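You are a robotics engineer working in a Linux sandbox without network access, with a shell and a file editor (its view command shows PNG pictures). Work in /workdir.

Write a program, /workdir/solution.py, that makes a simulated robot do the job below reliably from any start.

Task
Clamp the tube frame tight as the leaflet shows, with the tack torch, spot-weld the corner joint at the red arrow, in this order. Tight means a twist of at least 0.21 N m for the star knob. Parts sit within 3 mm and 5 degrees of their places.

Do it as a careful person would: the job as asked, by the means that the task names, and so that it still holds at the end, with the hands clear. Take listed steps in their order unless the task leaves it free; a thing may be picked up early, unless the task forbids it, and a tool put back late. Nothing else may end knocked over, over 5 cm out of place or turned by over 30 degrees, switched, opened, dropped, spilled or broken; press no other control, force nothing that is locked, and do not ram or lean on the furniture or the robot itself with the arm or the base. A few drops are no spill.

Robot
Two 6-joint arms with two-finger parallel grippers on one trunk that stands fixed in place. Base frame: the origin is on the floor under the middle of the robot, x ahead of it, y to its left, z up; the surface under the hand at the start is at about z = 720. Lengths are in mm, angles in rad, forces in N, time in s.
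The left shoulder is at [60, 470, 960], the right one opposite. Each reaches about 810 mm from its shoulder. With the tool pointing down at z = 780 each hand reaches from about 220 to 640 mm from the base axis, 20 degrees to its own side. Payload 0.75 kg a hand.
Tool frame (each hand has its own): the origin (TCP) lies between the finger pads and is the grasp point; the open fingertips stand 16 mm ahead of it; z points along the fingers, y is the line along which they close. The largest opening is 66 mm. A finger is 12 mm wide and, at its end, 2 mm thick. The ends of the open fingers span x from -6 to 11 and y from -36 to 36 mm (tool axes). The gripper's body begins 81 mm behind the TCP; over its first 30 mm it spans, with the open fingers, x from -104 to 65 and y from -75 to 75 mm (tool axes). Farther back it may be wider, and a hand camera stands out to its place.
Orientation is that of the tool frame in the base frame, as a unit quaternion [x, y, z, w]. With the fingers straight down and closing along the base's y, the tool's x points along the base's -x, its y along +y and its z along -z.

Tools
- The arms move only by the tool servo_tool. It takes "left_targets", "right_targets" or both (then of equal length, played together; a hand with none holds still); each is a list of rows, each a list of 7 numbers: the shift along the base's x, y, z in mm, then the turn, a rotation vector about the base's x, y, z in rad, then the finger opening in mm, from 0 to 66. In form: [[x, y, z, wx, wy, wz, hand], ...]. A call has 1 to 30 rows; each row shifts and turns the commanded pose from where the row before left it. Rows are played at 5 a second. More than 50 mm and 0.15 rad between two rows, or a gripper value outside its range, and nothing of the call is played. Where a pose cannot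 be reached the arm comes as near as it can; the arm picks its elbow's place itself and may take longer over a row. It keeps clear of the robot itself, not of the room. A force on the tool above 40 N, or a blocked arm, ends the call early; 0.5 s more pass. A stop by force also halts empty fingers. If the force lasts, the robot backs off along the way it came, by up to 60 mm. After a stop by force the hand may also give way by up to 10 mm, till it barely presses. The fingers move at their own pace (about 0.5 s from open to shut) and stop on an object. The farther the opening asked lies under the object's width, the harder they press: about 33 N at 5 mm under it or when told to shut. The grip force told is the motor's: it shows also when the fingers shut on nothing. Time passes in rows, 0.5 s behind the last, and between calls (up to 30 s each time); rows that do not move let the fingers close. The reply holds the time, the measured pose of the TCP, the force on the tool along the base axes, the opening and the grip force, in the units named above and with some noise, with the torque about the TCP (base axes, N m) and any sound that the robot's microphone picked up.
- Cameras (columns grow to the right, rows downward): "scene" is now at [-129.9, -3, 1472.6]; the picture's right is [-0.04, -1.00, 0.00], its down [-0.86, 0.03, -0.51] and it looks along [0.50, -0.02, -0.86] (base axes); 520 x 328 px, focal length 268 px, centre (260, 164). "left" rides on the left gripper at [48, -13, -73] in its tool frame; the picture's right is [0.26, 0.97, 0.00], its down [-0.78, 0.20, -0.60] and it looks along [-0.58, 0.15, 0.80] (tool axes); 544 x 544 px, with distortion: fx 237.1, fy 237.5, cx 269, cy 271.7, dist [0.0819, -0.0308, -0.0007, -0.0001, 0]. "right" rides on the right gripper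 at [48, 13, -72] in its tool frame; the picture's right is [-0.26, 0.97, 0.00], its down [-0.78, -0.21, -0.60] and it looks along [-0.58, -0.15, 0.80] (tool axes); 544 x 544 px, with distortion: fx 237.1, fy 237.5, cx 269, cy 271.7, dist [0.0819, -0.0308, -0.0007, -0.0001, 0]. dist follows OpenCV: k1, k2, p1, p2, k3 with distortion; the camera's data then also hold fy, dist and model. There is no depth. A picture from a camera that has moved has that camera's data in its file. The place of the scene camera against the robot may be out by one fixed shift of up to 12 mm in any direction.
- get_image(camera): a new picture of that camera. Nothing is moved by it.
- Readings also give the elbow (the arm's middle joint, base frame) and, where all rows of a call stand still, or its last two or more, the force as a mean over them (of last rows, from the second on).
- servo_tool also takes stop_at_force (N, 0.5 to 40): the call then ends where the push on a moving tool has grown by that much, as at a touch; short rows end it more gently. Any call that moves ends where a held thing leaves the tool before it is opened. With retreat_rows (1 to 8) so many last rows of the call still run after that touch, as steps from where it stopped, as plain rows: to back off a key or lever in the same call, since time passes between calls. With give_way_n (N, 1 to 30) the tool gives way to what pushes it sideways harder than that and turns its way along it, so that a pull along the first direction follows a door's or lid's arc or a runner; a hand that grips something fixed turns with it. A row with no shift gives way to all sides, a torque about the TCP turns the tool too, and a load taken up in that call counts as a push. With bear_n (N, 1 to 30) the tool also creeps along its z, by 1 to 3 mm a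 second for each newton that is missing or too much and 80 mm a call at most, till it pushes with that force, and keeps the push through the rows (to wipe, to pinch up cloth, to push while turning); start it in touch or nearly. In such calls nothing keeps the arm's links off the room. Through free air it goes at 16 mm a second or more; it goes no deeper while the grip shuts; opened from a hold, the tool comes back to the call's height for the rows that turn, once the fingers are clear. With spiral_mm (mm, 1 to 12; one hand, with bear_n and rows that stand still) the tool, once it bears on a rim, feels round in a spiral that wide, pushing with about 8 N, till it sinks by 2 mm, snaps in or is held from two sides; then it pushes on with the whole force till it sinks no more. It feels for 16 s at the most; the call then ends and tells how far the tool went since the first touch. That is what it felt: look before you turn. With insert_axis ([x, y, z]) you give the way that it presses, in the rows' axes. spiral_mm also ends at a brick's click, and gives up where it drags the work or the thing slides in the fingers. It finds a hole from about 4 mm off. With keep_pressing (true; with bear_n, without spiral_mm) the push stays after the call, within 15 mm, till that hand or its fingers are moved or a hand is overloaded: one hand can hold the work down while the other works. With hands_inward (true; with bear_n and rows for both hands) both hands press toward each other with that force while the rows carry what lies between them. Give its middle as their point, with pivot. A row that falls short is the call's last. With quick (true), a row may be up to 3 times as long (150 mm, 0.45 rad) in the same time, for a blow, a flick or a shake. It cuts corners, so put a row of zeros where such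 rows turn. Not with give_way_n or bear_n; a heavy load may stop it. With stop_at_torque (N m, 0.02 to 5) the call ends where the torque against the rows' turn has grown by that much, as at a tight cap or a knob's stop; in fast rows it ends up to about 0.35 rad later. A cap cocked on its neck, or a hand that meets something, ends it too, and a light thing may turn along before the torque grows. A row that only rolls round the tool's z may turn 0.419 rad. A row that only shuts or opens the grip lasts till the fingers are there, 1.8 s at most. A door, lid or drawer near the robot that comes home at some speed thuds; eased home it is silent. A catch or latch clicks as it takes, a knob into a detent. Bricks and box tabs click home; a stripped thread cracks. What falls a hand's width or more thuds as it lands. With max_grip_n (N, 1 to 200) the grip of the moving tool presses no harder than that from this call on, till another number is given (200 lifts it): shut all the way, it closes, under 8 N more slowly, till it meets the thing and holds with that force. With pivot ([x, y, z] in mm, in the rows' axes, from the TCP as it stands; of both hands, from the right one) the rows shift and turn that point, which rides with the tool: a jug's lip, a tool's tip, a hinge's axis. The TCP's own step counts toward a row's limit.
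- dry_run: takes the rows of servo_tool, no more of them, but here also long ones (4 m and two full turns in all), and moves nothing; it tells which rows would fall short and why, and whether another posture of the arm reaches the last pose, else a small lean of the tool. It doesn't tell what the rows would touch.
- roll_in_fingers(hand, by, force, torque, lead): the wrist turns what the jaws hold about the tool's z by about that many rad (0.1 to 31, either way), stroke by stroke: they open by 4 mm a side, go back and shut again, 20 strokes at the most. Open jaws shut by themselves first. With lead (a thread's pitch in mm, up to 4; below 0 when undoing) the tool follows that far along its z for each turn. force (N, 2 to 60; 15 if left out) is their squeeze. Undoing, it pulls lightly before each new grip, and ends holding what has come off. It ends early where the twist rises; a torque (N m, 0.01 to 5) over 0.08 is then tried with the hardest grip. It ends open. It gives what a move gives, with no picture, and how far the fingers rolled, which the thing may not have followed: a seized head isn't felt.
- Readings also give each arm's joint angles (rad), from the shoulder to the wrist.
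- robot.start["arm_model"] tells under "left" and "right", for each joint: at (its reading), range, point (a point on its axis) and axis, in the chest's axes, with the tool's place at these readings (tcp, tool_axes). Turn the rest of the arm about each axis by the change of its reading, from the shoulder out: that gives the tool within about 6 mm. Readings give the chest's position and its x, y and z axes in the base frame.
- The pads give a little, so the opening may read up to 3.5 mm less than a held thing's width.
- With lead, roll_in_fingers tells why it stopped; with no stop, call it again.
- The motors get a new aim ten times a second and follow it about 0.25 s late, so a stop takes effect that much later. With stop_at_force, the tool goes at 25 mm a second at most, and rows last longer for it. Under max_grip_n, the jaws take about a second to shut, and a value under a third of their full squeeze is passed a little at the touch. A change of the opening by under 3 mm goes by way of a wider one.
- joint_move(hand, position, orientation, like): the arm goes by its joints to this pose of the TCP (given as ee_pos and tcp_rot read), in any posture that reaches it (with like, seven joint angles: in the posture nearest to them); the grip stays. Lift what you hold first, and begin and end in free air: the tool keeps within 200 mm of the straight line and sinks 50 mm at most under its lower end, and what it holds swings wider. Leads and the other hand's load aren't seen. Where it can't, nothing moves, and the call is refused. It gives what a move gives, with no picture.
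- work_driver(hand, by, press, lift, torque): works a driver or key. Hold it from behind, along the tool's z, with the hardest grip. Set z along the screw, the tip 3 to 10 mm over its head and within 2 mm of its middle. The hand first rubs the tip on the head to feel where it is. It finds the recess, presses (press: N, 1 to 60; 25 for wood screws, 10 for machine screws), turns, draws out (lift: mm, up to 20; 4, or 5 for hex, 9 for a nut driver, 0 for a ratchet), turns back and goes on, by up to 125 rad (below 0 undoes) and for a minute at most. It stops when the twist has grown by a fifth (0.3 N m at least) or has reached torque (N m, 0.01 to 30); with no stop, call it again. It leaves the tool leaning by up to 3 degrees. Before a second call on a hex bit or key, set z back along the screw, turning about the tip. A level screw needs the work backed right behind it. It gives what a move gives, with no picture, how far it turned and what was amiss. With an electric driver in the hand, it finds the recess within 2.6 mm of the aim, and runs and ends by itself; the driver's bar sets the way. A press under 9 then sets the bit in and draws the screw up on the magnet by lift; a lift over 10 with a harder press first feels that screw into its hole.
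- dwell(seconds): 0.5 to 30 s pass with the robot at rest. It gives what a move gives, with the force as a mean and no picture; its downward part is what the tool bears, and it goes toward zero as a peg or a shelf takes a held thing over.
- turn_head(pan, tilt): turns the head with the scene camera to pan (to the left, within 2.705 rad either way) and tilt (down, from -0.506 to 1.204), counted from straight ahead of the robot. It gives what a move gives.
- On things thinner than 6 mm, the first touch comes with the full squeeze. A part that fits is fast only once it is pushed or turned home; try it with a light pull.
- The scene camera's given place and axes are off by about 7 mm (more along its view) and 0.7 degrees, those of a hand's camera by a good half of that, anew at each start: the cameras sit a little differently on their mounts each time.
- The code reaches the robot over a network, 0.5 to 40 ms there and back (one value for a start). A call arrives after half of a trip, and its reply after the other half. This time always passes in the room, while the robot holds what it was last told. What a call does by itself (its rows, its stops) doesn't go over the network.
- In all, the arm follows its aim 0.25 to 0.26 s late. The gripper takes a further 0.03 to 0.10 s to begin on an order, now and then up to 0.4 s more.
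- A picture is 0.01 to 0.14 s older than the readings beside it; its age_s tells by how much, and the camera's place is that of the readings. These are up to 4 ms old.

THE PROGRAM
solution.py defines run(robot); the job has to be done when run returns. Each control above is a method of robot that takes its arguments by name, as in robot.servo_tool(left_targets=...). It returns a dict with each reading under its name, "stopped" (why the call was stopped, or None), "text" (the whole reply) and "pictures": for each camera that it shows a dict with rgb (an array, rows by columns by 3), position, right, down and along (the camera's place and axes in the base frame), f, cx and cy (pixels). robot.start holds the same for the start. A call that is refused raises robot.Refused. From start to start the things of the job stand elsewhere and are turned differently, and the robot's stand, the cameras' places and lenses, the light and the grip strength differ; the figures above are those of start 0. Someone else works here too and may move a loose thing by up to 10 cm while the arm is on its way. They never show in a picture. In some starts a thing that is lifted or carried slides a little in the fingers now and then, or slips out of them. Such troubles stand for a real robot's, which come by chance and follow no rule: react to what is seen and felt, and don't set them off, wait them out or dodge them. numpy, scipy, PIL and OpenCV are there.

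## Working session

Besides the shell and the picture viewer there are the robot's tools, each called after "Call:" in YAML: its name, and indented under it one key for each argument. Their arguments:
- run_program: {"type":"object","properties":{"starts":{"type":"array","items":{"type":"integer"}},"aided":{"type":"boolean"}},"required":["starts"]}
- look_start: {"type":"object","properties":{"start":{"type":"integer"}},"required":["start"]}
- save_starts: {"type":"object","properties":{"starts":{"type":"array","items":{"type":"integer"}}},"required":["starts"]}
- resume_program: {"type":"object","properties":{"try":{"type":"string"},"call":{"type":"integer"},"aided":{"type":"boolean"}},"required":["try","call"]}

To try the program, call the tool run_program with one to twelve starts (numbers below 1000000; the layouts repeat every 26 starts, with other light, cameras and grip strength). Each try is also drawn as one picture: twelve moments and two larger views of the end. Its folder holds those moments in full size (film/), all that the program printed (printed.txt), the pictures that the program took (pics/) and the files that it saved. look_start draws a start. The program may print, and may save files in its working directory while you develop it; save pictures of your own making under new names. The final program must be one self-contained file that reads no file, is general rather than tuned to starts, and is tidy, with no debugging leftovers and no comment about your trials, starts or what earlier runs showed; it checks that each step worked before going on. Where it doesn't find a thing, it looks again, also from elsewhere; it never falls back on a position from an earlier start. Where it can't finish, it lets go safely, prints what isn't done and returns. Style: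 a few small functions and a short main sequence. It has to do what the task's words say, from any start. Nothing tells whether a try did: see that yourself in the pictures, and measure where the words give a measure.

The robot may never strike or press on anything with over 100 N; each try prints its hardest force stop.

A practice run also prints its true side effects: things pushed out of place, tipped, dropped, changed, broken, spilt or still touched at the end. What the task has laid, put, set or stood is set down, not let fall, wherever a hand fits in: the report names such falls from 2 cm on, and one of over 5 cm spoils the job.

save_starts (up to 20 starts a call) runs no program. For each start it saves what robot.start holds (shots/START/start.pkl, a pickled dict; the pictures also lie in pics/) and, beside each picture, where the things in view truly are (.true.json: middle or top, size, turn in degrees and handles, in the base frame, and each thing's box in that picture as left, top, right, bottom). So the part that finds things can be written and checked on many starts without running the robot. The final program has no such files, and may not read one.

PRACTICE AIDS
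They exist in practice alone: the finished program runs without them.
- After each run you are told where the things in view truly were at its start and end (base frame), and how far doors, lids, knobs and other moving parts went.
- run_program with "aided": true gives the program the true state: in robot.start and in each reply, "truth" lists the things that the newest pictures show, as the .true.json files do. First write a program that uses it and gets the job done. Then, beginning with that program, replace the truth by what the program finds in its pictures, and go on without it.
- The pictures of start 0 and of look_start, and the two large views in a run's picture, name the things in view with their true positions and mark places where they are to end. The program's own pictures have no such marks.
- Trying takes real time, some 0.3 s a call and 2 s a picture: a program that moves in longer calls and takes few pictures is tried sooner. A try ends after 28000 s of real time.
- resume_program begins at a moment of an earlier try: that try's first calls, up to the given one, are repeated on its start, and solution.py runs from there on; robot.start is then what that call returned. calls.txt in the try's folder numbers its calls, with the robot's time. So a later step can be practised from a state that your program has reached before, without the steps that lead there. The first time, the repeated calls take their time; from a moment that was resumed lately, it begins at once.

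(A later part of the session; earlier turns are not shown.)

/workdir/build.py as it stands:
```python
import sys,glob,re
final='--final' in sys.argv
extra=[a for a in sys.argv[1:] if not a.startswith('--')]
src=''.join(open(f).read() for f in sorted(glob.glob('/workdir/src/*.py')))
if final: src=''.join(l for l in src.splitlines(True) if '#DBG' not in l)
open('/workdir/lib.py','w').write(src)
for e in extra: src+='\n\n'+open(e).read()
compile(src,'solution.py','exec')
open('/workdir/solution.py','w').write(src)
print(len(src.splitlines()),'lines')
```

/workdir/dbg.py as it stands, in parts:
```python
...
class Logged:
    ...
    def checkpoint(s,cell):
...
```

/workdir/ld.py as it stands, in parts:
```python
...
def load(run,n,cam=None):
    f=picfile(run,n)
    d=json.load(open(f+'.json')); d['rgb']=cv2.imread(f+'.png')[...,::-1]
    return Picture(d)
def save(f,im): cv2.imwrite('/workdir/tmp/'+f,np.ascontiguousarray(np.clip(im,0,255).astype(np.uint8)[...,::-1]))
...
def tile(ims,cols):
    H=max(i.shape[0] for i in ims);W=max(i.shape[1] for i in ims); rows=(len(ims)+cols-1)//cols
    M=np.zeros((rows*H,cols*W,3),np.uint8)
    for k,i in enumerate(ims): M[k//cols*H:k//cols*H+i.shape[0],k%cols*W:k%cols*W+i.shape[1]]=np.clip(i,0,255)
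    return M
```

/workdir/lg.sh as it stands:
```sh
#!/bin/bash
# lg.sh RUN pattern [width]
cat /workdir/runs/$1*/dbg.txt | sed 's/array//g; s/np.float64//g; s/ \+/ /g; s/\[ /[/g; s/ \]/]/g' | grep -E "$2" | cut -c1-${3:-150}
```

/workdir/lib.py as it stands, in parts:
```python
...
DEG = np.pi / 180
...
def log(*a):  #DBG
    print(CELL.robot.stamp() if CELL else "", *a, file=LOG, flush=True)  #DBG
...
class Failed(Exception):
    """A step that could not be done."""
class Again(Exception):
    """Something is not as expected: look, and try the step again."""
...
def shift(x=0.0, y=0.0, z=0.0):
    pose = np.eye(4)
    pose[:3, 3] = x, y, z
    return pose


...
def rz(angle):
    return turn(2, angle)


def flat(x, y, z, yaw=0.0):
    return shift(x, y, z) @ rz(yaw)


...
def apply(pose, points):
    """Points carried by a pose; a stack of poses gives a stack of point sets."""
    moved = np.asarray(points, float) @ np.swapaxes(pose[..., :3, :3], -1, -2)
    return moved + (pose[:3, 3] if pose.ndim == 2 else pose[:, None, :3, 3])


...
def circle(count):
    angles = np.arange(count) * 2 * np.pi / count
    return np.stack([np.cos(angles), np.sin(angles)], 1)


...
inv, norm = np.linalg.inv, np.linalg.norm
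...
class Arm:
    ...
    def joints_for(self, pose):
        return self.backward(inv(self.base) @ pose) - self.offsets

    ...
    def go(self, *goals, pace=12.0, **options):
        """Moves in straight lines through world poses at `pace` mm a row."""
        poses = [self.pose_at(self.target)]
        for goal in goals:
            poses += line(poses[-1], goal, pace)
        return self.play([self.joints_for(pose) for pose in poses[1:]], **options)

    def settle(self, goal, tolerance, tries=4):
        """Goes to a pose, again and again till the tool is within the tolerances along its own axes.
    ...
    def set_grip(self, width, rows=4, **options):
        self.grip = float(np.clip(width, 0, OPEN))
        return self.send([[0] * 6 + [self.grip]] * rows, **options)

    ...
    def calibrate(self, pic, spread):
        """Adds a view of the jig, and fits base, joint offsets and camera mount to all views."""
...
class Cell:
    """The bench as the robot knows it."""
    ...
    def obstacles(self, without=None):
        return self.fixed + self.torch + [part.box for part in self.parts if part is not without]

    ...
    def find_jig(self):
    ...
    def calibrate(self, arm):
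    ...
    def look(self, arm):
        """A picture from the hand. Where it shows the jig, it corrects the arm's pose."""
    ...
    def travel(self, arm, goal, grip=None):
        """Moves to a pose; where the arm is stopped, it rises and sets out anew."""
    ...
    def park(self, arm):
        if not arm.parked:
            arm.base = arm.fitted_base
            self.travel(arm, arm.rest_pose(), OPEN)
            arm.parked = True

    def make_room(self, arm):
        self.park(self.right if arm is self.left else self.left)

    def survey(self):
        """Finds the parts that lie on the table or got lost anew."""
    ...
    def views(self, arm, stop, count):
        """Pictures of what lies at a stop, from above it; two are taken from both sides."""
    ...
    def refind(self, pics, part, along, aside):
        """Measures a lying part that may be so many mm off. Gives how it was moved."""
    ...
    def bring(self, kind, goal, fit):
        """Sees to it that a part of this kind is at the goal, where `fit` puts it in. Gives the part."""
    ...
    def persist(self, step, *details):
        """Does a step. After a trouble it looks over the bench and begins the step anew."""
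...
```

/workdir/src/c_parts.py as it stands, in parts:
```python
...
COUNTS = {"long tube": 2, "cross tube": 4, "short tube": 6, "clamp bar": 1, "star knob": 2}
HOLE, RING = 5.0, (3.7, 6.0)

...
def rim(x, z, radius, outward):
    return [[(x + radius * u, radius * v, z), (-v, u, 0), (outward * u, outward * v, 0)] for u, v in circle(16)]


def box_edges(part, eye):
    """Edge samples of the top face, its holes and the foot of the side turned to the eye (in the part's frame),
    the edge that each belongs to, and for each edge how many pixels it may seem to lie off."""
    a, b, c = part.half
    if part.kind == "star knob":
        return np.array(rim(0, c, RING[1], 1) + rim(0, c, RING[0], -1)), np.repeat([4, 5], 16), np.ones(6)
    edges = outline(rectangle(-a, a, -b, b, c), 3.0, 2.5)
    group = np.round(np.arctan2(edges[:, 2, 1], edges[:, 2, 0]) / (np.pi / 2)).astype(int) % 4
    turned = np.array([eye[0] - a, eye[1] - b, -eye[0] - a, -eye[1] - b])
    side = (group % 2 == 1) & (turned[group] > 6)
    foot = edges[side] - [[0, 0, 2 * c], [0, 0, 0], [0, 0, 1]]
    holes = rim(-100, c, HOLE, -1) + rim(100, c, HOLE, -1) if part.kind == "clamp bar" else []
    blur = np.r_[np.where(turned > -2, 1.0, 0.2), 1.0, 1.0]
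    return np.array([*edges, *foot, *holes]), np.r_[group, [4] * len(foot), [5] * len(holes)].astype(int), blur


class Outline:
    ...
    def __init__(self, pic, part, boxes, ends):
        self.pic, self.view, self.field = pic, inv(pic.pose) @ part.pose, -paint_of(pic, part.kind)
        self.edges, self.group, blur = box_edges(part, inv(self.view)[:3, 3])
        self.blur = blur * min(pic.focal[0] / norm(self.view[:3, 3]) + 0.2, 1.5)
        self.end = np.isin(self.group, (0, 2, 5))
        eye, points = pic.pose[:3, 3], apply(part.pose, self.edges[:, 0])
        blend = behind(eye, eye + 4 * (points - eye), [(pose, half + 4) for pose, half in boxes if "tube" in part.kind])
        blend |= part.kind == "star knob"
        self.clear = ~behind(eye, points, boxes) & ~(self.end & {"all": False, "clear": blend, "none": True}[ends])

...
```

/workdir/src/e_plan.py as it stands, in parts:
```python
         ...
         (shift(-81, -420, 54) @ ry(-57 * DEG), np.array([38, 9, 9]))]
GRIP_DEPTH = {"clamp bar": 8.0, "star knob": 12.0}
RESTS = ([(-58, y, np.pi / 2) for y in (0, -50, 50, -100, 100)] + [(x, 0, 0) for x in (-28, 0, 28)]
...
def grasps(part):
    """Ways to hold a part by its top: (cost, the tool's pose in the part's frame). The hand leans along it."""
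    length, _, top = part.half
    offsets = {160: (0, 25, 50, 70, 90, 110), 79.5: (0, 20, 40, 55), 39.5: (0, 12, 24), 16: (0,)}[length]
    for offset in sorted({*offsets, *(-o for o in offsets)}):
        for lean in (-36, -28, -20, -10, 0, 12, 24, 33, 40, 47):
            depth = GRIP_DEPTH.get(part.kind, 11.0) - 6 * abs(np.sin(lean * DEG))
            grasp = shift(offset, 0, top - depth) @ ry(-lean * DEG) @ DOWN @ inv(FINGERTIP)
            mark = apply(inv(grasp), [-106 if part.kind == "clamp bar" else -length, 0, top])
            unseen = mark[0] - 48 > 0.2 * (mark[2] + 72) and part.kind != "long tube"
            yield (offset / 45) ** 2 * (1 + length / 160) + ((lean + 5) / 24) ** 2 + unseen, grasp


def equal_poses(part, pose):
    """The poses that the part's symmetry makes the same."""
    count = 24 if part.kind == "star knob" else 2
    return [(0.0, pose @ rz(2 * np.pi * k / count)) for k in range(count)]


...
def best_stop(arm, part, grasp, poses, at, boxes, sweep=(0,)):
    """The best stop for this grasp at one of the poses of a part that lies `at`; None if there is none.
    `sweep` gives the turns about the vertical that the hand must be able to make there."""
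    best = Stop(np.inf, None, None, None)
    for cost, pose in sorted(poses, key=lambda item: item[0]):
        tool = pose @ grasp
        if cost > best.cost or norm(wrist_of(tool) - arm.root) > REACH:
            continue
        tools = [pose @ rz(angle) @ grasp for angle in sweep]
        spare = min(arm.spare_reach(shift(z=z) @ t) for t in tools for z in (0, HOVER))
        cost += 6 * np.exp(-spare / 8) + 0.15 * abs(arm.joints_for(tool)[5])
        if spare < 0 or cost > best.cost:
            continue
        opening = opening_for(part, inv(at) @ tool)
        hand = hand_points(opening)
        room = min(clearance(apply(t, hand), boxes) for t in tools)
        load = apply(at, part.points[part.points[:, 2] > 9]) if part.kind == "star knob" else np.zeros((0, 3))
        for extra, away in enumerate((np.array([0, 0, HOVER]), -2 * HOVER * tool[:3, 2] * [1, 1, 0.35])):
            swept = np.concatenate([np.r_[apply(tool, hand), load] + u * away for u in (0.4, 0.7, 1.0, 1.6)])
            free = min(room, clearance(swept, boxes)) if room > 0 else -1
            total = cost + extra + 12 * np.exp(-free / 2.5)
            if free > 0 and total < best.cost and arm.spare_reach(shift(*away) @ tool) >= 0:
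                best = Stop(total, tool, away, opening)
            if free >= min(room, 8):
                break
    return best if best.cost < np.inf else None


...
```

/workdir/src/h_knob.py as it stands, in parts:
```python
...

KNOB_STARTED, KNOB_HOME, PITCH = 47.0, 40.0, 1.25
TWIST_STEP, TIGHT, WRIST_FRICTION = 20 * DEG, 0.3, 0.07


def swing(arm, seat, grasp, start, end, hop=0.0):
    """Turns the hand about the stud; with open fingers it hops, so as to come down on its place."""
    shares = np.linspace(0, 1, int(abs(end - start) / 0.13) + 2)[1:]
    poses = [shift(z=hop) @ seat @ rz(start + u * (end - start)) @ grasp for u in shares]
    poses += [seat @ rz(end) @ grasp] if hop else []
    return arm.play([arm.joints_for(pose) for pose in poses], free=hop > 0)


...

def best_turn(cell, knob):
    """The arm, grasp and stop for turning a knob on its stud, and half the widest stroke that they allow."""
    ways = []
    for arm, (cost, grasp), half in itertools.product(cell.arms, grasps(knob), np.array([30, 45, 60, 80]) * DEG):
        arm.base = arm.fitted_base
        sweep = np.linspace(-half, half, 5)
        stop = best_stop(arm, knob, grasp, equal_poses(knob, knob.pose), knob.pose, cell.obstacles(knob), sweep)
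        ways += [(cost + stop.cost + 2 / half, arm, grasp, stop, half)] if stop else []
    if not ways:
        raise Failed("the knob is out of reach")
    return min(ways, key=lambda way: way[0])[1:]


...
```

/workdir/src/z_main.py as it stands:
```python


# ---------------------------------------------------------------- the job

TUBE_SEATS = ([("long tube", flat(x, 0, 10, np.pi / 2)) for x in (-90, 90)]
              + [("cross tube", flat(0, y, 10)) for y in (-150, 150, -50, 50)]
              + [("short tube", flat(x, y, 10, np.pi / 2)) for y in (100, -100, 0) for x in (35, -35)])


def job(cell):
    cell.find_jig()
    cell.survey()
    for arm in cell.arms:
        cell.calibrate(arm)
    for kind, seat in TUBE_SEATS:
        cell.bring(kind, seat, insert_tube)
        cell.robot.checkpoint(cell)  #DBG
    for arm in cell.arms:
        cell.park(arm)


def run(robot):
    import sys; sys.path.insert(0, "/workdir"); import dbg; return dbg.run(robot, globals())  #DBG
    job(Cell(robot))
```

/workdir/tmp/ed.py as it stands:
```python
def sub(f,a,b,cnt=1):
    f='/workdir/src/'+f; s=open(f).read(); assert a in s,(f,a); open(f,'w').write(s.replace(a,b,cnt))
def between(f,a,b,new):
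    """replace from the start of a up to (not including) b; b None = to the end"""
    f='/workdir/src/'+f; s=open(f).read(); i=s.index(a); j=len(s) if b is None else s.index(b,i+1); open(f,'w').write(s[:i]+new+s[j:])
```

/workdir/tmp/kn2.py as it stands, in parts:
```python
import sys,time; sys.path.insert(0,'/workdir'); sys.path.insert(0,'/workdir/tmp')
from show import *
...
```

```bash
cd /workdir && python3 - <<'EOF'
import sys; sys.path.insert(0,'/workdir/tmp')
from ed import *
sub('h_knob.py','''TWIST_STEP, TIGHT, WRIST_FRICTION = 20 * DEG, 0.3, 0.07
''','''SNUG, TIGHT, WRIST_FRICTION = 0.12, 0.34, 0.06
''')
between('h_knob.py','def best_turn',None,'''def best_turn(cell, knob, haste):
    """The arm, grasp and stop for turning a knob on its stud, and half of their stroke.
    In haste a wide stroke counts, otherwise an upright hand, which holds best."""
    ways = []
    for arm, (_, grasp), half in itertools.product(cell.arms, grasps(knob), np.array([30, 45, 60, 75]) * DEG):
        arm.base = arm.fitted_base
        sweep = np.linspace(-half, half, 5)
        stop = best_stop(arm, knob, grasp, equal_poses(knob, knob.pose), knob.pose, cell.obstacles(knob), sweep)
        cost = 8 * grasp[0, 2] ** 2 + 3 / half if haste else 25 * grasp[0, 2] ** 2 + half
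        ways += [(cost + stop.cost, arm, grasp, stop, half)] if stop else []
    if not ways:
        raise Failed("the knob is out of reach")
    return min(ways, key=lambda way: way[0])[1:]


def regrip(arm, seat, grasp, start, end):
    """Opens, turns the hand back and takes the knob anew. Gives whether it is in the fingers."""
    arm.set_grip(46, 1)
    for _ in range(4):
        if not swing(arm, seat, grasp, start, end, hop=6):
            break
        start, off = end, apply(inv(seat @ rz(end)), (arm.pose @ inv(grasp))[:3, 3])
        if (abs(off) < (2.5, 3, 2.5)).all():
            arm.set_grip(0, 1)
            log("regrip", arm.width, off)  #DBG
            return abs(arm.width - KNOB_WIDTH) < 2.5
    return False


def turn_knob(cell, knob, twist):
    """Turns a knob down in steps till the wrist feels this twist against it."""
    arm, grasp, stop, half = best_turn(cell, knob, twist < TIGHT)
    seat, step = stop.tool @ inv(grasp), (15 if twist < TIGHT else 5) * DEG
    log("TURN", arm.side, "lean", np.arcsin(grasp[0, 2]) / DEG, "half", half / DEG)  #DBG
    cell.make_room(arm)
    cell.refind(cell.views(arm, stop, 1), knob, 3, 3)
    knob.pose = seat
    cell.travel(arm, shift(*stop.away) @ stop.tool, 46)
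    cell.look(arm)
    arm.settle(shift(z=12) @ seat @ rz(half) @ grasp, (2, 2, 4))
    angle, gripped_at, felt = half, None, 0
    for _ in range(int(16 * np.pi / step)):
        if gripped_at is None or angle < -half + step / 2:
            start, angle = angle, half if angle < -half + 2.5 * step else angle
            if not regrip(arm, seat, grasp, start, angle):
                break
            gripped_at = (arm.pose @ inv(grasp))[:2, 3]
        if not swing(arm, seat, grasp, angle, angle - step):
            break
        angle, seat[2, 3] = angle - step, max(seat[2, 3] - PITCH * step / (2 * np.pi), KNOB_HOME)
        felt, drift = (-arm.twist - WRIST_FRICTION) / abs(grasp[2, 2]), norm((arm.pose @ inv(grasp))[:2, 3] - gripped_at)
        log("   twist", round(felt, 2), arm.width, round(drift, 1), cell.robot.yaw(knob))  #DBG
        if felt > twist:
            break
        if drift > 4.5 or arm.width < KNOB_WIDTH - 1.6:
            gripped_at = None
    arm.set_grip(46, 1)
    arm.go(shift(*stop.away) @ arm.pose, pace=8)
    if felt <= twist:
        raise Again("the knob is not tight yet")
    return felt


def clamp(cell, seat):
    """Sees to it that a knob sits on this stud and is tight."""
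    knob = cell.bring("star knob", seat, start_knob)
    turn_knob(cell, knob, SNUG)
    print(f"The knob is tight at {turn_knob(cell, knob, TIGHT):.2f} N m.")
''')
sub('h_knob.py','KNOB_STARTED, KNOB_HOME, PITCH = 47.0, 40.0, 1.25','KNOB_STARTED, KNOB_HOME, KNOB_WIDTH, PITCH = 47.0, 40.0, 30.7, 1.25')
sub('e_plan.py','"star knob": 12.0}','"star knob": 15.0}')
sub('e_plan.py','''            yield (offset / 45) ** 2 * (1 + length / 160) + ((lean + 5) / 24) ** 2 + unseen, grasp''',
'''            grazing = part.kind == "star knob" and lean > 24
            yield (offset / 45) ** 2 * (1 + length / 160) + ((lean + 5) / 24) ** 2 + unseen + 8 * grazing, grasp''')
sub('e_plan.py','''        if spare < 0 or cost > best.cost:
''','''        if spare < 0 or cost > best.cost or np.ptp([arm.joints_for(t)[5] for t in tools]) > 3.5:
''')
sub('c_parts.py','''        blend |= part.kind == "star knob"
''','')
sub('c_parts.py','''        return np.array(rim(0, c, RING[1], 1) + rim(0, c, RING[0], -1)), np.repeat([4, 5], 16), np.ones(6)''',
'''        return np.array(rim(0, c, RING, 1)), np.full(24, 4), np.ones(6)''')
sub('c_parts.py','HOLE, RING = 5.0, (3.7, 6.0)','HOLE, RING = 5.0, 6.0')
sub('c_parts.py','for u, v in circle(16)]','for u, v in circle(24)]')
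EOF
grep -n "RING" src/*.py tmp/*.py show.py | head
cat > exp/r6.py <<'EOF'
RESUME='/workdir/runs/017_start17/state_12.pkl'
def resumed(cell):
    for y in (100,-100):
        cell.persist(clamp, flat(0,y,KNOB_STARTED))
        cell.robot.checkpoint(cell)
    for a in cell.arms: cell.park(a)
    cell.robot.checkpoint(cell)
EOF
python3 build.py exp/r6.py
```

```text
src/c_parts.py:8:HOLE, RING = 5.0, 6.0
src/c_parts.py:64:        return np.array(rim(0, c, RING, 1)), np.full(24, 4), np.ones(6)
1431 lines
```

Call:
resume_program:
  try: "017_start17"
  call: 590
  aided: true

```text
start 17: the program ran to its end; ended at 1707 s after 521 calls; force stops 0; side effects: none; picture: runs/023_start17/film.png
truly, at the start (base frame, mm): long tube middle [517.0, 115.0, 730.0], turned -8.0 degrees; long tube middle [520.0, 181.0, 730.0], turned 0.0 degrees; cross tube middle [445.0, 225.0, 730.0], turned 0.0 degrees; cross tube middle [666.0, 231.0, 730.0], turned -7.0 degrees; cross tube middle [460.0, 273.0, 730.0], turned 0.0 degrees; cross tube middle [635.0, 275.0, 730.0], turned 0.0 degrees; short tube middle [418.0, -358.0, 730.0], turned -29.0 degrees; short tube middle [422.0, -439.0, 730.0], turned -176.0 degrees; short tube middle [532.0, -330.0, 730.0], turned -10.0 degrees; short tube middle [542.0, -387.0, 730.0], turned -9.0 degrees; short tube middle [694.0, -353.0, 730.0], turned -71.0 degrees; short tube middle [641.0, -459.0, 730.0], turned 73.0 degrees; clamp bar middle [616.0, 379.0, 725.0], turned 165.0 degrees; star knob middle [492.0, -624.0, 730.0], turned -93.0 degrees; tack torch middle [547.0, -530.0, 800.0], turned 180.0 degrees; frame jig middle [515.0, -110.0, 746.0], turned -90.0 degrees
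truly, at the end (base frame, mm): long tube middle [425.0, -110.0, 742.0], turned -90.0 degrees; long tube middle [605.0, -110.0, 742.0], turned -90.0 degrees; cross tube middle [516.0, -260.0, 742.0], turned -180.0 degrees; cross tube middle [516.0, -160.0, 742.0], turned 180.0 degrees; cross tube middle [516.0, 40.0, 742.0], turned 0.0 degrees; cross tube middle [516.0, -60.0, 742.0], turned -180.0 degrees; short tube middle [480.0, -9.0, 742.0], turned -90.0 degrees; short tube middle [480.0, -209.0, 742.0], turned -90.0 degrees; short tube middle [550.0, -9.0, 742.0], turned 90.0 degrees; short tube middle [550.0, -210.0, 742.0], turned -90.0 degrees; short tube middle [550.0, -110.0, 742.0], turned 90.0 degrees; short tube middle [480.0, -110.0, 742.0], turned -90.0 degrees; clamp bar middle [516.0, -110.0, 757.0], turned -90.0 degrees; star knob middle [515.0, -210.0, 772.0], turned -31.0 degrees; star knob middle [515.0, -10.0, 772.0], turned -62.0 degrees; tack torch middle [547.0, -530.0, 800.0], turned 180.0 degrees
The knob is tight at 0.40 N m.
The knob is tight at 0.53 N m.
real 539 s
```

```bash
cd /workdir && ./lg.sh 023 "." 150 | grep -v "twist\|regrip" | head -70; ./lg.sh 023 "twist|regrip|TURN" | awk '/twist/{printf "%s ", $4} /regrip/{printf "|"} /TURN/{printf "\nTURN "} END {print ""}'
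```

```text
[0 938s] LEG star knob [0. 100.] from [-25. -513. -2.] right s 0.0 lean 24.0 cost [3.74 0.43 0.39] True
[2 942s] refind star knob 0.84 (24, 24, 0, 0) [0.11 -0.47 -0. 0. -0. 0.] T-err [-1.89 0.53 -0.] yaw -87.0 tilt 0/0.0
[4 944s] refind star knob 0.84 (24, 24, 0, 0) [0.82 0.01 0. 0. -0. -0.] T-err [-1.07 0.54 0.] yaw -87.0 tilt 0/0.0
[7 948s] gripped 30.5 [-1.23 0.09 -0.39] 32.7
[9 949s] watch 0.84 (24, 24, 0, 0) [-0.15 0.13 -0.05 -0. -0.15 -0.] T-err [-1.19 0.05 -0.48] yaw -71.9 tilt 0/0.2
[13 958s] watch 0.84 (24, 24, 0, 0) [0.24 0. -0.08 -0. -1. -0.] T-err [-0.21 -0.6 0.11] yaw -72.3 tilt 1/0.7
[13 958s] steer [-2.19 -1.33 -2.06 -2.19 -1.48 -1.71]
[14 959s] steer [-1.49 1.35 -2.93 -1.49 1.48 -3.12]
[15 961s] steer [2.31 -0.06 0.9 2.31 0.06 1.02]
[16 962s] steer [0.98 1.27 0.36 0.98 1.25 0.37]
[17 964s] set on [-0.41 0.87 1.08] T-err [-0.91 0.33 1.08] yaw -72.8 tilt 0/0.2
[19 968s] pulled [-0.4 -0.21 0.8] T-err [-1.57 0.53 1.43] yaw -73.3 tilt 0/0.6
[22 972s] TURN right lean 33.0 half 45.0
[24 974s] refind star knob 0.84 (24, 24, 0, 0) [-0.29 -0.96 -0. 0. -0. 0.] T-err [-0.29 -0.96 -0.] yaw -89.0 tilt 0/0.0
[241 1291s] TURN right lean 24.0 half 29.999999999999996
[243 1294s] refind star knob 0.84 (24, 24, 0, 0) [-0.96 -0.2 -0. -0. -0. 0.] T-err [-0.54 -0.82 -0.] yaw 87.0 tilt 0/0.0
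[260 1312s] CHECKPOINT 260 t 1311.5
[260 1312s] LEG star knob [0. -100.] from [184. -491. -2.] right s 0.0 lean 47.0 cost [29.63 8.85 0.58] [-165. -0. -2.]
[263 1324s] refind star knob 0.84 (24, 24, 0, 0) [-2.31 -1.08 -0. 0. -0. -0.] T-err [-3.31 -1.08 -0.] yaw -47.0 tilt 0/0.0
[265 1326s] refind star knob 0.84 (24, 22, 0, 0) [0.46 0.24 0. 0. -0. 0.] T-err [-2.86 -0.84 0.] yaw -47.0 tilt 0/0.0
[269 1330s] gripped 30.2 [-0.67 0.51 1.49] 33.2
[271 1332s] watch 0.67 (24, 16, 0, 0) [-0.71 0.04 -0.36 -0. -0.02 0.] T-err [-3.78 -1.45 -0.78] yaw -16.1 tilt 0/0.1
[275 1344s] watch 0.62 (24, 15, 0, 0) [-0.11 -0. 0.25 0. -0.05 -0.] T-err [-2.52 2.28 1.32] yaw -16.1 tilt 0/0.2
[275 1344s] steer [0.83 4.15 1.35 0.83 4.07 1.28]
[276 1345s] steer [-0.37 0.4 0.02 -0.38 0.17 -0.14]
[280 1350s] LEG star knob [0. -100.] from [-165. -0. -2.] right s 0.0 lean 0.0 cost [0.51 0.32 0.1] True
[282 1355s] refind star knob 0.84 (24, 24, 0, 0) [4.69 1.05 0. 0. -0. 0.] T-err [0.06 0.42 0.] yaw -16.0 tilt 0/0.0
[284 1358s] refind star knob 0.84 (24, 24, 0, 0) [0.07 0.03 -0. -0. 0. 0.] T-err [0.13 0.4 -0.] yaw -16.0 tilt 0/0.0
[288 1361s] gripped 30.5 [-0.76 0.25 0.65] 33.4
[290 1363s] watch 0.84 (24, 24, 0, 0) [-0.32 0.1 -0.03 -0. -0.04 0.] T-err [-0.1 -0.13 -0.55] yaw 44.9 tilt 1/0.9
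[293 1368s] watch 0.84 (24, 24, 0, 0) [0.02 -0. -0.03 0. -0.11 0.] T-err [-0.01 0.35 -0.3] yaw 45.1 tilt 0/0.3
[293 1368s] steer [-1.45 -0.9 -0.27 -1.45 -0.82 -0.33]
[294 1369s] steer [-0.67 -0.17 -1.07 -0.67 0.03 -1.17]
[295 1371s] set on [0.87 -0.42 3.35] T-err [-1.04 1.07 0.35] yaw 45.2 tilt 0/0.3
[297 1375s] pulled [-0.09 1.7 9.87] T-err [-1.32 1.71 0.45] yaw 44.3 tilt 1/1.1
[299 1379s] watch 0.84 (24, 24, 0, 0) [0.01 -0. -0. 0. -0.11 0.] T-err [0.23 -0.43 -0.24] yaw 44.3 tilt 0/0.2
[299 1379s] steer [-0.64 -1.89 -0.21 -0.64 -1.71 -0.27]
[300 1381s] steer [0.5 0.61 -0.26 0.5 0.67 -0.15]
[301 1382s] set on [-0.58 1.07 0.3] T-err [-1.04 0.63 0.3] yaw 45.1 tilt 0/0.3
[303 1386s] pulled [-1.41 -0.11 1.5] T-err [-2.35 0.87 1.94] yaw 45.1 tilt 0/0.4
[306 1390s] TURN right lean 0.0 half 75.0
[308 1394s] refind star knob 0.84 (24, 24, 0, 0) [0.03 -0.22 -0. 0. 0. 0.] T-err [0.03 -0.22 -0.] yaw 44.0 tilt 0/0.0
[499 1678s] TURN right lean 0.0 half 29.999999999999996
[501 1684s] refind star knob 0.84 (24, 24, 0, 0) [-0.56 -0.17 -0. 0. -0. -0.] T-err [-0.4 -0.43 -0.] yaw 28.0 tilt 0/0.0
[520 1703s] CHECKPOINT 520 t 1703.4
[521 1707s] CHECKPOINT 521 t 1706.9

TURN |-0.19 -0.14 -0.04 -0.0 -0.12 -0.06 |0.02 -0.09 -0.11 -0.06 -0.13 -0.15 |-0.05 -0.02 -0.15 -0.16 -0.16 -0.06 |0.02 0.0 -0.08 -0.16 -0.18 -0.15 |-0.02 -0.08 -0.07 -0.15 -0.1 -0.05 |0.03 -0.06 -0.1 -0.17 -0.09 -0.08 |-0.13 -0.05 -0.09 -0.08 -0.08 -0.08 |-0.05 -0.1 -0.15 -0.13 -0.12 -0.07 |-0.05 -0.07 -0.06 -0.04 -0.05 -0.05 |-0.06 -0.12 -0.02 -0.13 -0.06 -0.0 |-0.07 -0.13 -0.13 -0.14 -0.08 -0.09 |-0.24 -0.05 -0.16 -0.1 -0.08 -0.07 |0.02 -0.07 -0.14 -0.02 -0.07 -0.12 |0.0 -0.14 -0.17 -0.2 -0.16 -0.13 |-0.14 -0.09 -0.15 0.01 0.06 -0.11 |-0.13 -0.13 -0.09 -0.14 -0.23 -0.21 |-0.11 -0.18 -0.06 -0.16 -0.14 -0.04 |-0.13 -0.04 -0.15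 -0.18 -0.16 -0.14 |-0.09 -0.1 -0.17 -0.08 -0.01 -0.04 |-0.06 -0.09 -0.15 -0.13 -0.11 -0.23 |-0.07 -0.07 -0.08 -0.04 -0.17 -0.25 |-0.25 -0.13 -0.09 -0.07 -0.15 -0.24 |-0.07 -0.17 -0.05 -0.08 -0.1 -0.18 |-0.05 0.16 
TURN |0.06 0.05 0.22 0.24 0.33 0.31 0.33 0.31 0.4 
TURN |-0.03 0.04 0.03 0.04 -0.05 -0.01 -0.01 0.01 0.01 0.03 |-0.01 0.09 -0.05 0.04 0.05 0.07 -0.03 0.03 0.06 0.03 |-0.04 -0.01 0.01 0.03 0.04 0.05 0.08 0.03 0.08 0.04 |-0.03 0.02 0.03 0.05 0.01 0.04 0.02 0.07 0.08 -0.04 |0.04 0.0 0.05 0.03 0.07 0.01 0.07 -0.04 0.03 |-0.02 -0.02 0.02 0.05 0.06 0.01 0.02 0.03 0.01 0.02 |-0.06 -0.04 0.0 -0.0 0.03 0.05 0.09 0.0 0.07 0.07 |-0.03 0.04 0.01 -0.07 0.04 0.06 0.03 0.07 0.05 0.06 |-0.03 0.04 0.05 0.04 0.06 0.03 0.03 -0.0 0.04 0.04 |0.03 0.02 0.04 0.05 0.04 0.05 0.05 0.01 0.05 0.02 |-0.05 0.05 0.02 0.06 0.02 0.01 0.02 0.09 |0.01 -0.0 -0.0 0.02 0.01 0.06 0.02 0.04 0.01 0.01 |0.08 0.04 0.06 0.07 0.06 0.0 0.0 0.05 0.04 0.0 |-0.04 0.03 0.02 0.03 -0.01 0.03 0.07 0.06 0.05 0.05 |-0.04 0.06 0.07 0.13 
TURN |0.14 0.13 0.22 0.28 0.18 0.07 0.13 0.29 0.33 0.53 
```

```bash
cd /workdir && ./lg.sh 023 "twist" 100 | sed -n '139,150p;286,300p'; python3 - <<'EOF'
import sys; sys.path.insert(0,'/workdir/tmp')
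from ed import *
sub('h_knob.py','SNUG, TIGHT, WRIST_FRICTION = 0.12, 0.34, 0.06','SNUG, TIGHT, WRIST_FRICTION = 0.12, 0.35, 0.08')
sub('h_knob.py','''        if not swing(arm, seat, grasp, angle, angle - step):
            break
        angle, seat[2, 3] = angle - step, max(seat[2, 3] - PITCH * step / (2 * np.pi), KNOB_HOME)
''','''        start, angle = angle, -half if seat[2, 3] > KNOB_HOME + 0.9 and twist < TIGHT else angle - step
        if not swing(arm, seat, grasp, start, angle):
            break
        seat[2, 3] = max(seat[2, 3] - PITCH * (start - angle) / (2 * np.pi), KNOB_HOME)
''')
sub('h_knob.py','''        if felt > twist:
            break''','''        if felt > twist:
            break''')
EOF
ls runs/010_start0/pics | grep png | tr '\n' ' '; python3 - <<'EOF'
import pickle,glob,json,numpy as np,collections
c=collections.Counter()
for n in range(26):
    for f in glob.glob(f'/workdir/shots/{n}/pics/*scene*.true.json'):
        t=json.load(open(f)); t=t if isinstance(t,list) else t.get('things')
        for x in t:
            if x['name']=='frame jig': c[tuple(x.get('centre',x.get('middle'))[:2])]+=1
            if x['name']=='tack torch' and n==0: print(x)
print(c)
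EOF
```

```text
[238 1288s] twist -0.05 30.2 0.4 [(-31.0, 40.0)]
[239 1289s] twist 0.16 30.5 1.0 [(-42.0, 40.0)]
[250 1303s] twist 0.06 30.8 1.2 [(-42.0, 40.0)]
[251 1304s] twist 0.05 30.5 0.5 [(-42.0, 40.0)]
[252 1304s] twist 0.22 30.2 0.2 [(-43.0, 40.0)]
[253 1305s] twist 0.24 30.2 0.3 [(-47.0, 40.0)]
[254 1306s] twist 0.33 30.5 0.3 [(-51.0, 40.0)]
[255 1306s] twist 0.31 30.5 0.3 [(-54.0, 40.0)]
[256 1307s] twist 0.33 30.5 0.8 [(-57.0, 40.0)]
[257 1308s] twist 0.31 30.8 1.1 [(-59.0, 40.0)]
[258 1309s] twist 0.4 30.8 1.6 [(-62.0, 40.0)]
[315 1406s] twist -0.03 31.3 0.6 [(-60.0, 47.0)]
[490 1664s] twist 0.05 30.2 4.1 [(62.0, 40.0)]
[494 1672s] twist -0.04 30.2 0.8 [(47.0, 40.0)]
[495 1673s] twist 0.06 30.2 1.5 [(32.0, 40.0)]
[496 1675s] twist 0.07 30.2 2.2 [(17.0, 40.0)]
[497 1676s] twist 0.13 30.2 3.0 [(2.0, 40.0)]
[509 1694s] twist 0.14 31.3 0.3 [(-3.0, 40.0)]
[510 1695s] twist 0.13 31.3 0.2 [(-7.0, 40.0)]
[511 1696s] twist 0.22 31.3 0.3 [(-12.0, 40.0)]
[512 1696s] twist 0.28 31.3 0.6 [(-16.0, 40.0)]
[513 1697s] twist 0.18 31.1 0.7 [(-19.0, 40.0)]
[514 1698s] twist 0.07 30.8 0.8 [(-19.0, 40.0)]
[515 1699s] twist 0.13 30.5 0.9 [(-19.0, 40.0)]
[516 1699s] twist 0.29 30.2 0.9 [(-23.0, 40.0)]
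[517 1700s] twist 0.33 30.2 1.0 [(-28.0, 40.0)]
[518 1701s] twist 0.53 30.5 1.0 [(-31.0, 40.0)]
000_left.png 000_right.png 000_scene.png 003_scene.png 005_left.png 008_left.png 010_left.png 013_left.png 015_left.png 018_left.png 020_left.png 024_left.png 026_left.png 029_left.png 033_right.png 035_right.png 038_right.png 040_right.png 043_right.png 045_right.png 047_right.png 051_right.png 053_right.png 056_right.png 061_right.png 062_left.png 065_right.png 066_left.png 068_right.png 069_left.png 072_right.png 073_left.png 078_left.png 081_left.png 085_right.png 087_right.png 090_right.png 092_right.png 094_right.png {'name': 'tack torch', 'centre': [497.0, -480.0, 800.0], 'size': [267.0, 32.0, 81.0], 'yaw': 180.0, 'tilt': 0, 'foot_top_z': [760.0, 841.0], 'handles': [[525.0, -480.0, 823.0]], 'box': [385, 65, 408, 138]}
Counter({(415.0, -10.0): 2, (465.0, -60.0): 1, (515.0, -110.0): 1})
```

```bash
cd /workdir && python3 - <<'EOF'
import cv2,numpy as np,glob,json,pickle,collections
from ld import *
ims=[cv2.imread(f'runs/010_start0/pics/{n}.png')[::-1,::-1,::-1].copy() for n in ('078_left','081_left','085_right','087_right','090_right','092_right')]
save('a.png',tile(ims,3))
c=collections.Counter()
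for n in range(26):
    fs=glob.glob(f'/workdir/shots/{n}/pics/*.true.json'); J=T=None
    for f in fs:
        t=json.load(open(f)); t=t if isinstance(t,list) else t.get('things')
        for x in t:
            if x['name']=='frame jig': J=tuple(x['centre'][:2])
            if x['name']=='tack torch': T=(*x['centre'][:2],x['yaw'])
    c[(J,T)]+=1
for k,v in c.items(): print(k,v)
EOF
```

```text
(None, (497.0, -480.0, 180.0)) 3
(None, (447.0, -430.0, 180.0)) 3
(None, (497.0, -380.0, 180.0)) 4
(None, (497.0, -430.0, 180.0)) 3
((415.0, -10.0), (447.0, -430.0, 180.0)) 1
(None, (498.0, -480.0, -180.0)) 1
(None, (548.0, -430.0, -180.0)) 1
(None, (547.0, -480.0, 180.0)) 2
(None, (447.0, -380.0, 180.0)) 2
((465.0, -60.0), (498.0, -480.0, -180.0)) 1
(None, (548.0, -480.0, -180.0)) 1
((515.0, -110.0), (547.0, -530.0, 180.0)) 1
(None, (497.0, -530.0, 180.0)) 1
((415.0, -10.0), (448.0, -430.0, -180.0)) 1
(None, (448.0, -430.0, -180.0)) 1
```

View /workdir/tmp/a.png

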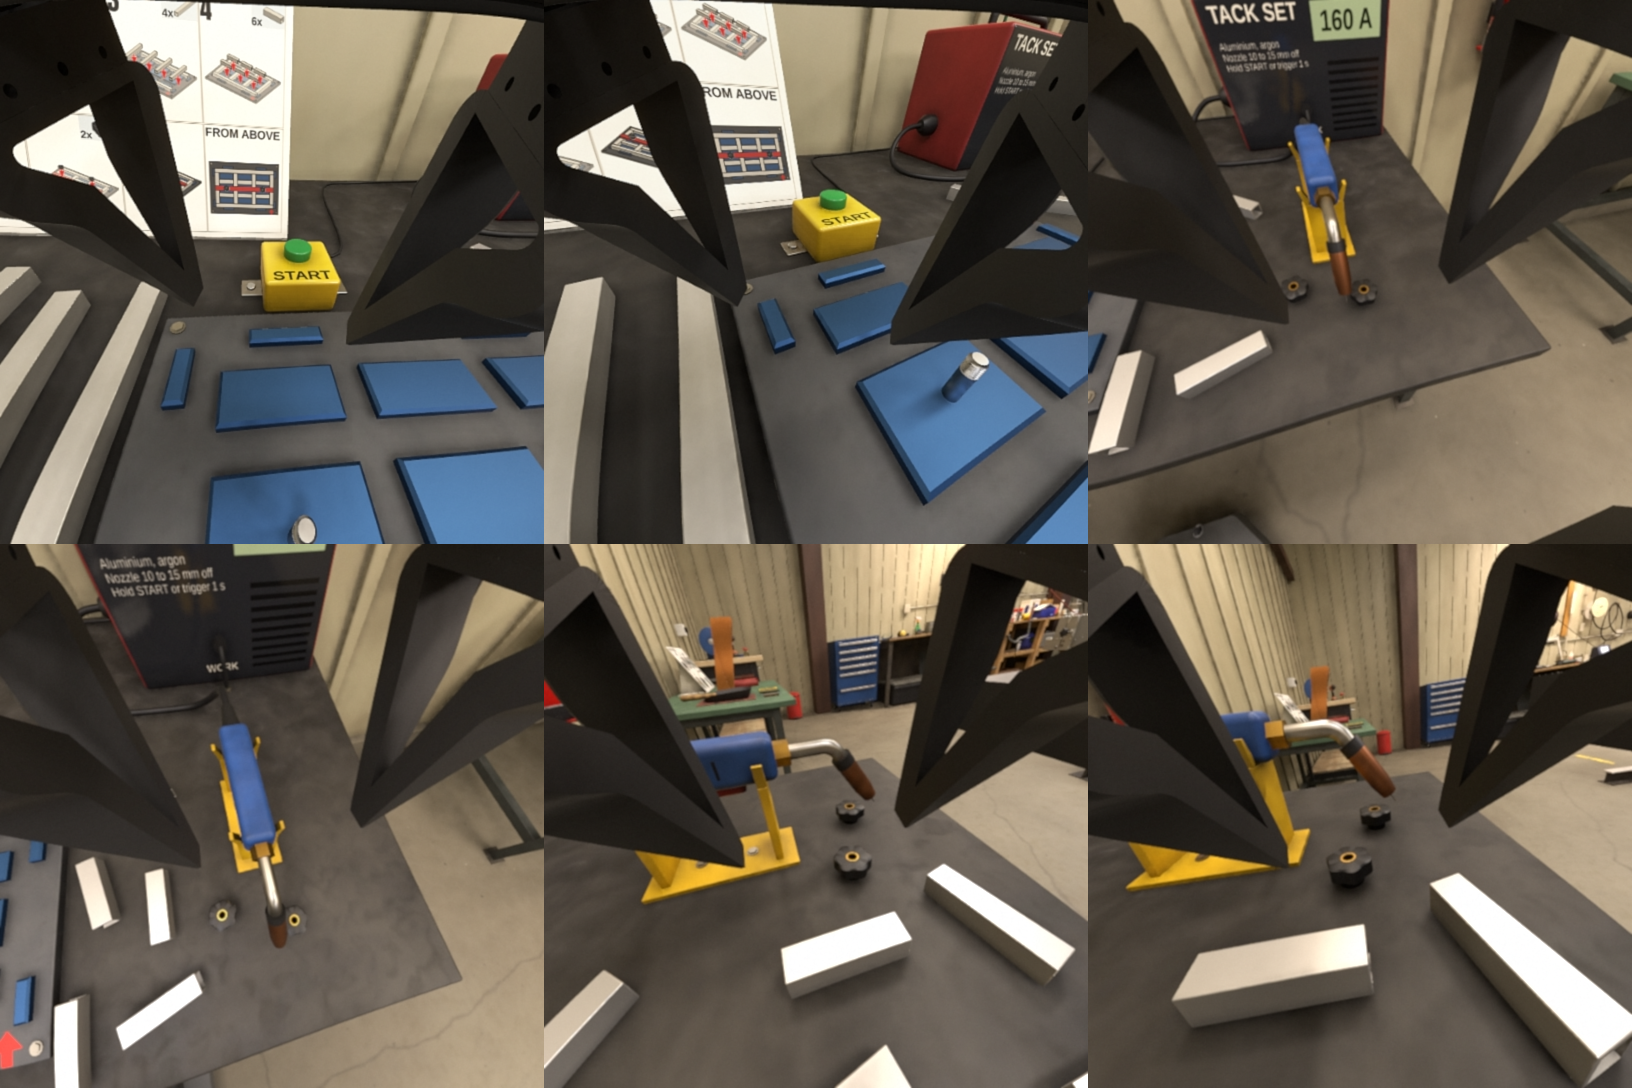

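```bash
cd /workdir && cat exp/e4.py | head -40; python3 - <<'EOF'
from ld import *
log,ex=pickle.load(open('runs/010_start0/log.pkl','rb'))
print([(n,e['kind']) for n,e in ex][-12:]); print([l[0] for l in log if l[1]=='get_image'][-8:])
EOF
```

```text
import sys; sys.path.insert(0,'/workdir')
from dbg import Logged
np.set_printoptions(precision=2,suppress=True,linewidth=200)
def sync(arm, pose):
    q=arm.joints_for(pose); aim=arm.forward(q+arm.sag)
    arm.note(arm.robot.joint_move(hand=arm.side,position=aim[:3,3].tolist(),orientation=Rotation.from_matrix(aim[:3,:3]).as_quat().tolist()))
    arm.aim,arm.way=aim,np.zeros(6)
def view(arm,ahead,side,z,yaw,tilt):
    h=np.arctan2(-arm.root[1],-arm.root[0])
    while True:
        pose=rz(h)@shift(ahead,side,z)@ry(-tilt*DEG)@rz(yaw*DEG)@DOWN
        if arm.reaches(pose,15): return pose
        ahead-=5
def run(robot):
    robot=Logged(robot)
    try:
        pic=Picture(robot.start['pictures']['scene']); pic.pose=shift(z=-732)@pic.read
        sg=np.array([10,10,10,.012,.012,.012])
        match_blocks(pic,sg); track_jig(pic,sg,reaches=(3,2,1.5))
        base=pic.pose@inv(pic.read)
        arms=[Arm(robot,s) for s in ('left','right')]
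        for a in arms:
            a.base=base
            a.park=shift(*(a.root+[300,a.sign*-60,-20]))@DOWN
            sync(a,a.park)
        robot.get_image(camera='scene')
        for a in arms:
            for k,v in enumerate([(-170,0,200,0,0),(-110,70,110,-25,-10),(-110,-70,110,25,-10),(-60,0,80,0,20),(-40,-50,90,70,15),(0,0,120,130,25),(20,0,90,160,25),(-40,50,90,-70,15),(0,0,120,-130,25),(-130,0,70,0,0)]):
                pose=view(a,*v); st=a.go(pose,pace=40,rest=1)
                p=a.look(); p0=p.pose
                ok=match_blocks(p,UNKNOWN) if not a.views else True
                sp=track_jig(p,UNKNOWN) if ok else None
                if sp is not None:
                    a.remember(p,sp); res=a.fit(base)
                print(a.side[0],k,st,round(a.reply['t'],1),'pred',untwist(p.pose@inv(p0))[3:]/DEG,p.pose[:3,3]-p0[:3,3],getattr(p,'info',None),sp is not None)
            print('res',res,'\n',a.params*([1]*3+[1000]*9+[1]*3+[1000]*3))
            a.go(shift(z=100)@a.pose,a.park)
        L,R=arms
        def shot(a,kind):
            p=a.look(); sp=track_jig(p,UNKNOWN/4); robot.note(kind=kind,side=a.side,cam=p.pose,L=L.pose,R=R.pose,wl=L.width,wr=R.width,mount=a.mount,ok=sp is not None)
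[(56, 'env'), (57, 'self'), (59, 'env'), (60, 'self'), (64, 'start'), (66, 'start'), (69, 'torch'), (71, 'torch'), (73, 'torch'), (75, 'torch'), (77, 'torch'), (77, 'base')]
[60, 64, 66, 69, 71, 73, 75, 77]
```

```bash
cd /workdir && python3 - <<'EOF'
import sys; sys.path.insert(0,'/workdir/tmp')
from ed import *
between('z_main.py','def job','def run','''def job(cell):
    cell.find_jig()
    for arm in cell.arms:
        cell.calibrate(arm)
    cell.survey()
    for kind, seat in TUBE_SEATS:
        cell.persist(Cell.bring, kind, seat, insert_tube)
        cell.robot.checkpoint(cell)  #DBG
    cell.persist(Cell.bring, "clamp bar", flat(0, 0, 25, np.pi / 2), insert_bar)
    cell.robot.checkpoint(cell)  #DBG
    for y in (100, -100):
        cell.persist(clamp, flat(0, y, KNOB_STARTED))
        cell.robot.checkpoint(cell)  #DBG
    for arm in cell.arms:
        cell.park(arm)
    cell.robot.checkpoint(cell)  #DBG


''')
sub('z_main.py','''    for arm in cell.arms:
        cell.calibrate(arm)
    cell.survey()
''','''    cell.survey()
    for arm in cell.arms:
        cell.calibrate(arm)
    cell.survey()
''')
EOF
python3 build.py
```

```text
1430 lines
```

Call:
run_program:
  starts: [0]
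  aided: true

```text
start 0: the program ran to its end; ended at 1409 s after 831 calls; force stops 2, the hardest at 40 N; side effects: none; picture: runs/024_start0/film.png
truly, at the start (base frame, mm): long tube middle [479.0, 152.0, 730.0], turned 0.0 degrees; long tube middle [469.0, 204.0, 730.0], turned 4.0 degrees; cross tube middle [406.0, 263.0, 730.0], turned 4.0 degrees; cross tube middle [585.0, 275.0, 730.0], turned 0.0 degrees; cross tube middle [447.0, 366.0, 730.0], turned 3.0 degrees; cross tube middle [662.0, 390.0, 730.0], turned 83.0 degrees; short tube middle [334.0, -269.0, 730.0], turned 1.0 degrees; short tube middle [342.0, -353.0, 730.0], turned 107.0 degrees; short tube middle [473.0, -289.0, 730.0], turned 14.0 degrees; short tube middle [440.0, -355.0, 730.0], turned 2.0 degrees; short tube middle [663.0, -250.0, 730.0], turned 25.0 degrees; short tube middle [603.0, -348.0, 730.0], turned -128.0 degrees; clamp bar middle [435.0, 453.0, 725.0], turned 15.0 degrees; star knob middle [410.0, -424.0, 730.0], turned -166.0 degrees; star knob middle [384.0, -504.0, 730.0], turned 120.0 degrees; tack torch middle [497.0, -480.0, 800.0], turned 180.0 degrees
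truly, at the end (base frame, mm): long tube middle [375.0, -60.0, 742.0], turned 90.0 degrees; long tube middle [555.0, -60.0, 742.0], turned -90.0 degrees; cross tube middle [464.0, -210.0, 742.0], turned -180.0 degrees; cross tube middle [465.0, 90.0, 742.0], turned 0.0 degrees; cross tube middle [465.0, -110.0, 742.0], turned -180.0 degrees; cross tube middle [466.0, -10.0, 742.0], turned 0.0 degrees; short tube middle [430.0, 41.0, 742.0], turned 90.0 degrees; short tube middle [430.0, -59.0, 742.0], turned 90.0 degrees; short tube middle [500.0, 41.0, 742.0], turned -90.0 degrees; short tube middle [430.0, -161.0, 742.0], turned 90.0 degrees; short tube middle [500.0, -161.0, 742.0], turned 90.0 degrees; short tube middle [500.0, -61.0, 742.0], turned -90.0 degrees; clamp bar middle [465.0, -59.0, 757.0], turned 90.0 degrees; star knob middle [465.0, 40.0, 772.0], turned -118.0 degrees; star knob middle [465.0, -160.0, 772.0], turned 129.0 degrees; tack torch middle [497.0, -480.0, 800.0], turned 180.0 degrees
The knob is tight at 0.39 N m.
The knob is tight at 0.39 N m.
real 1066 s
```

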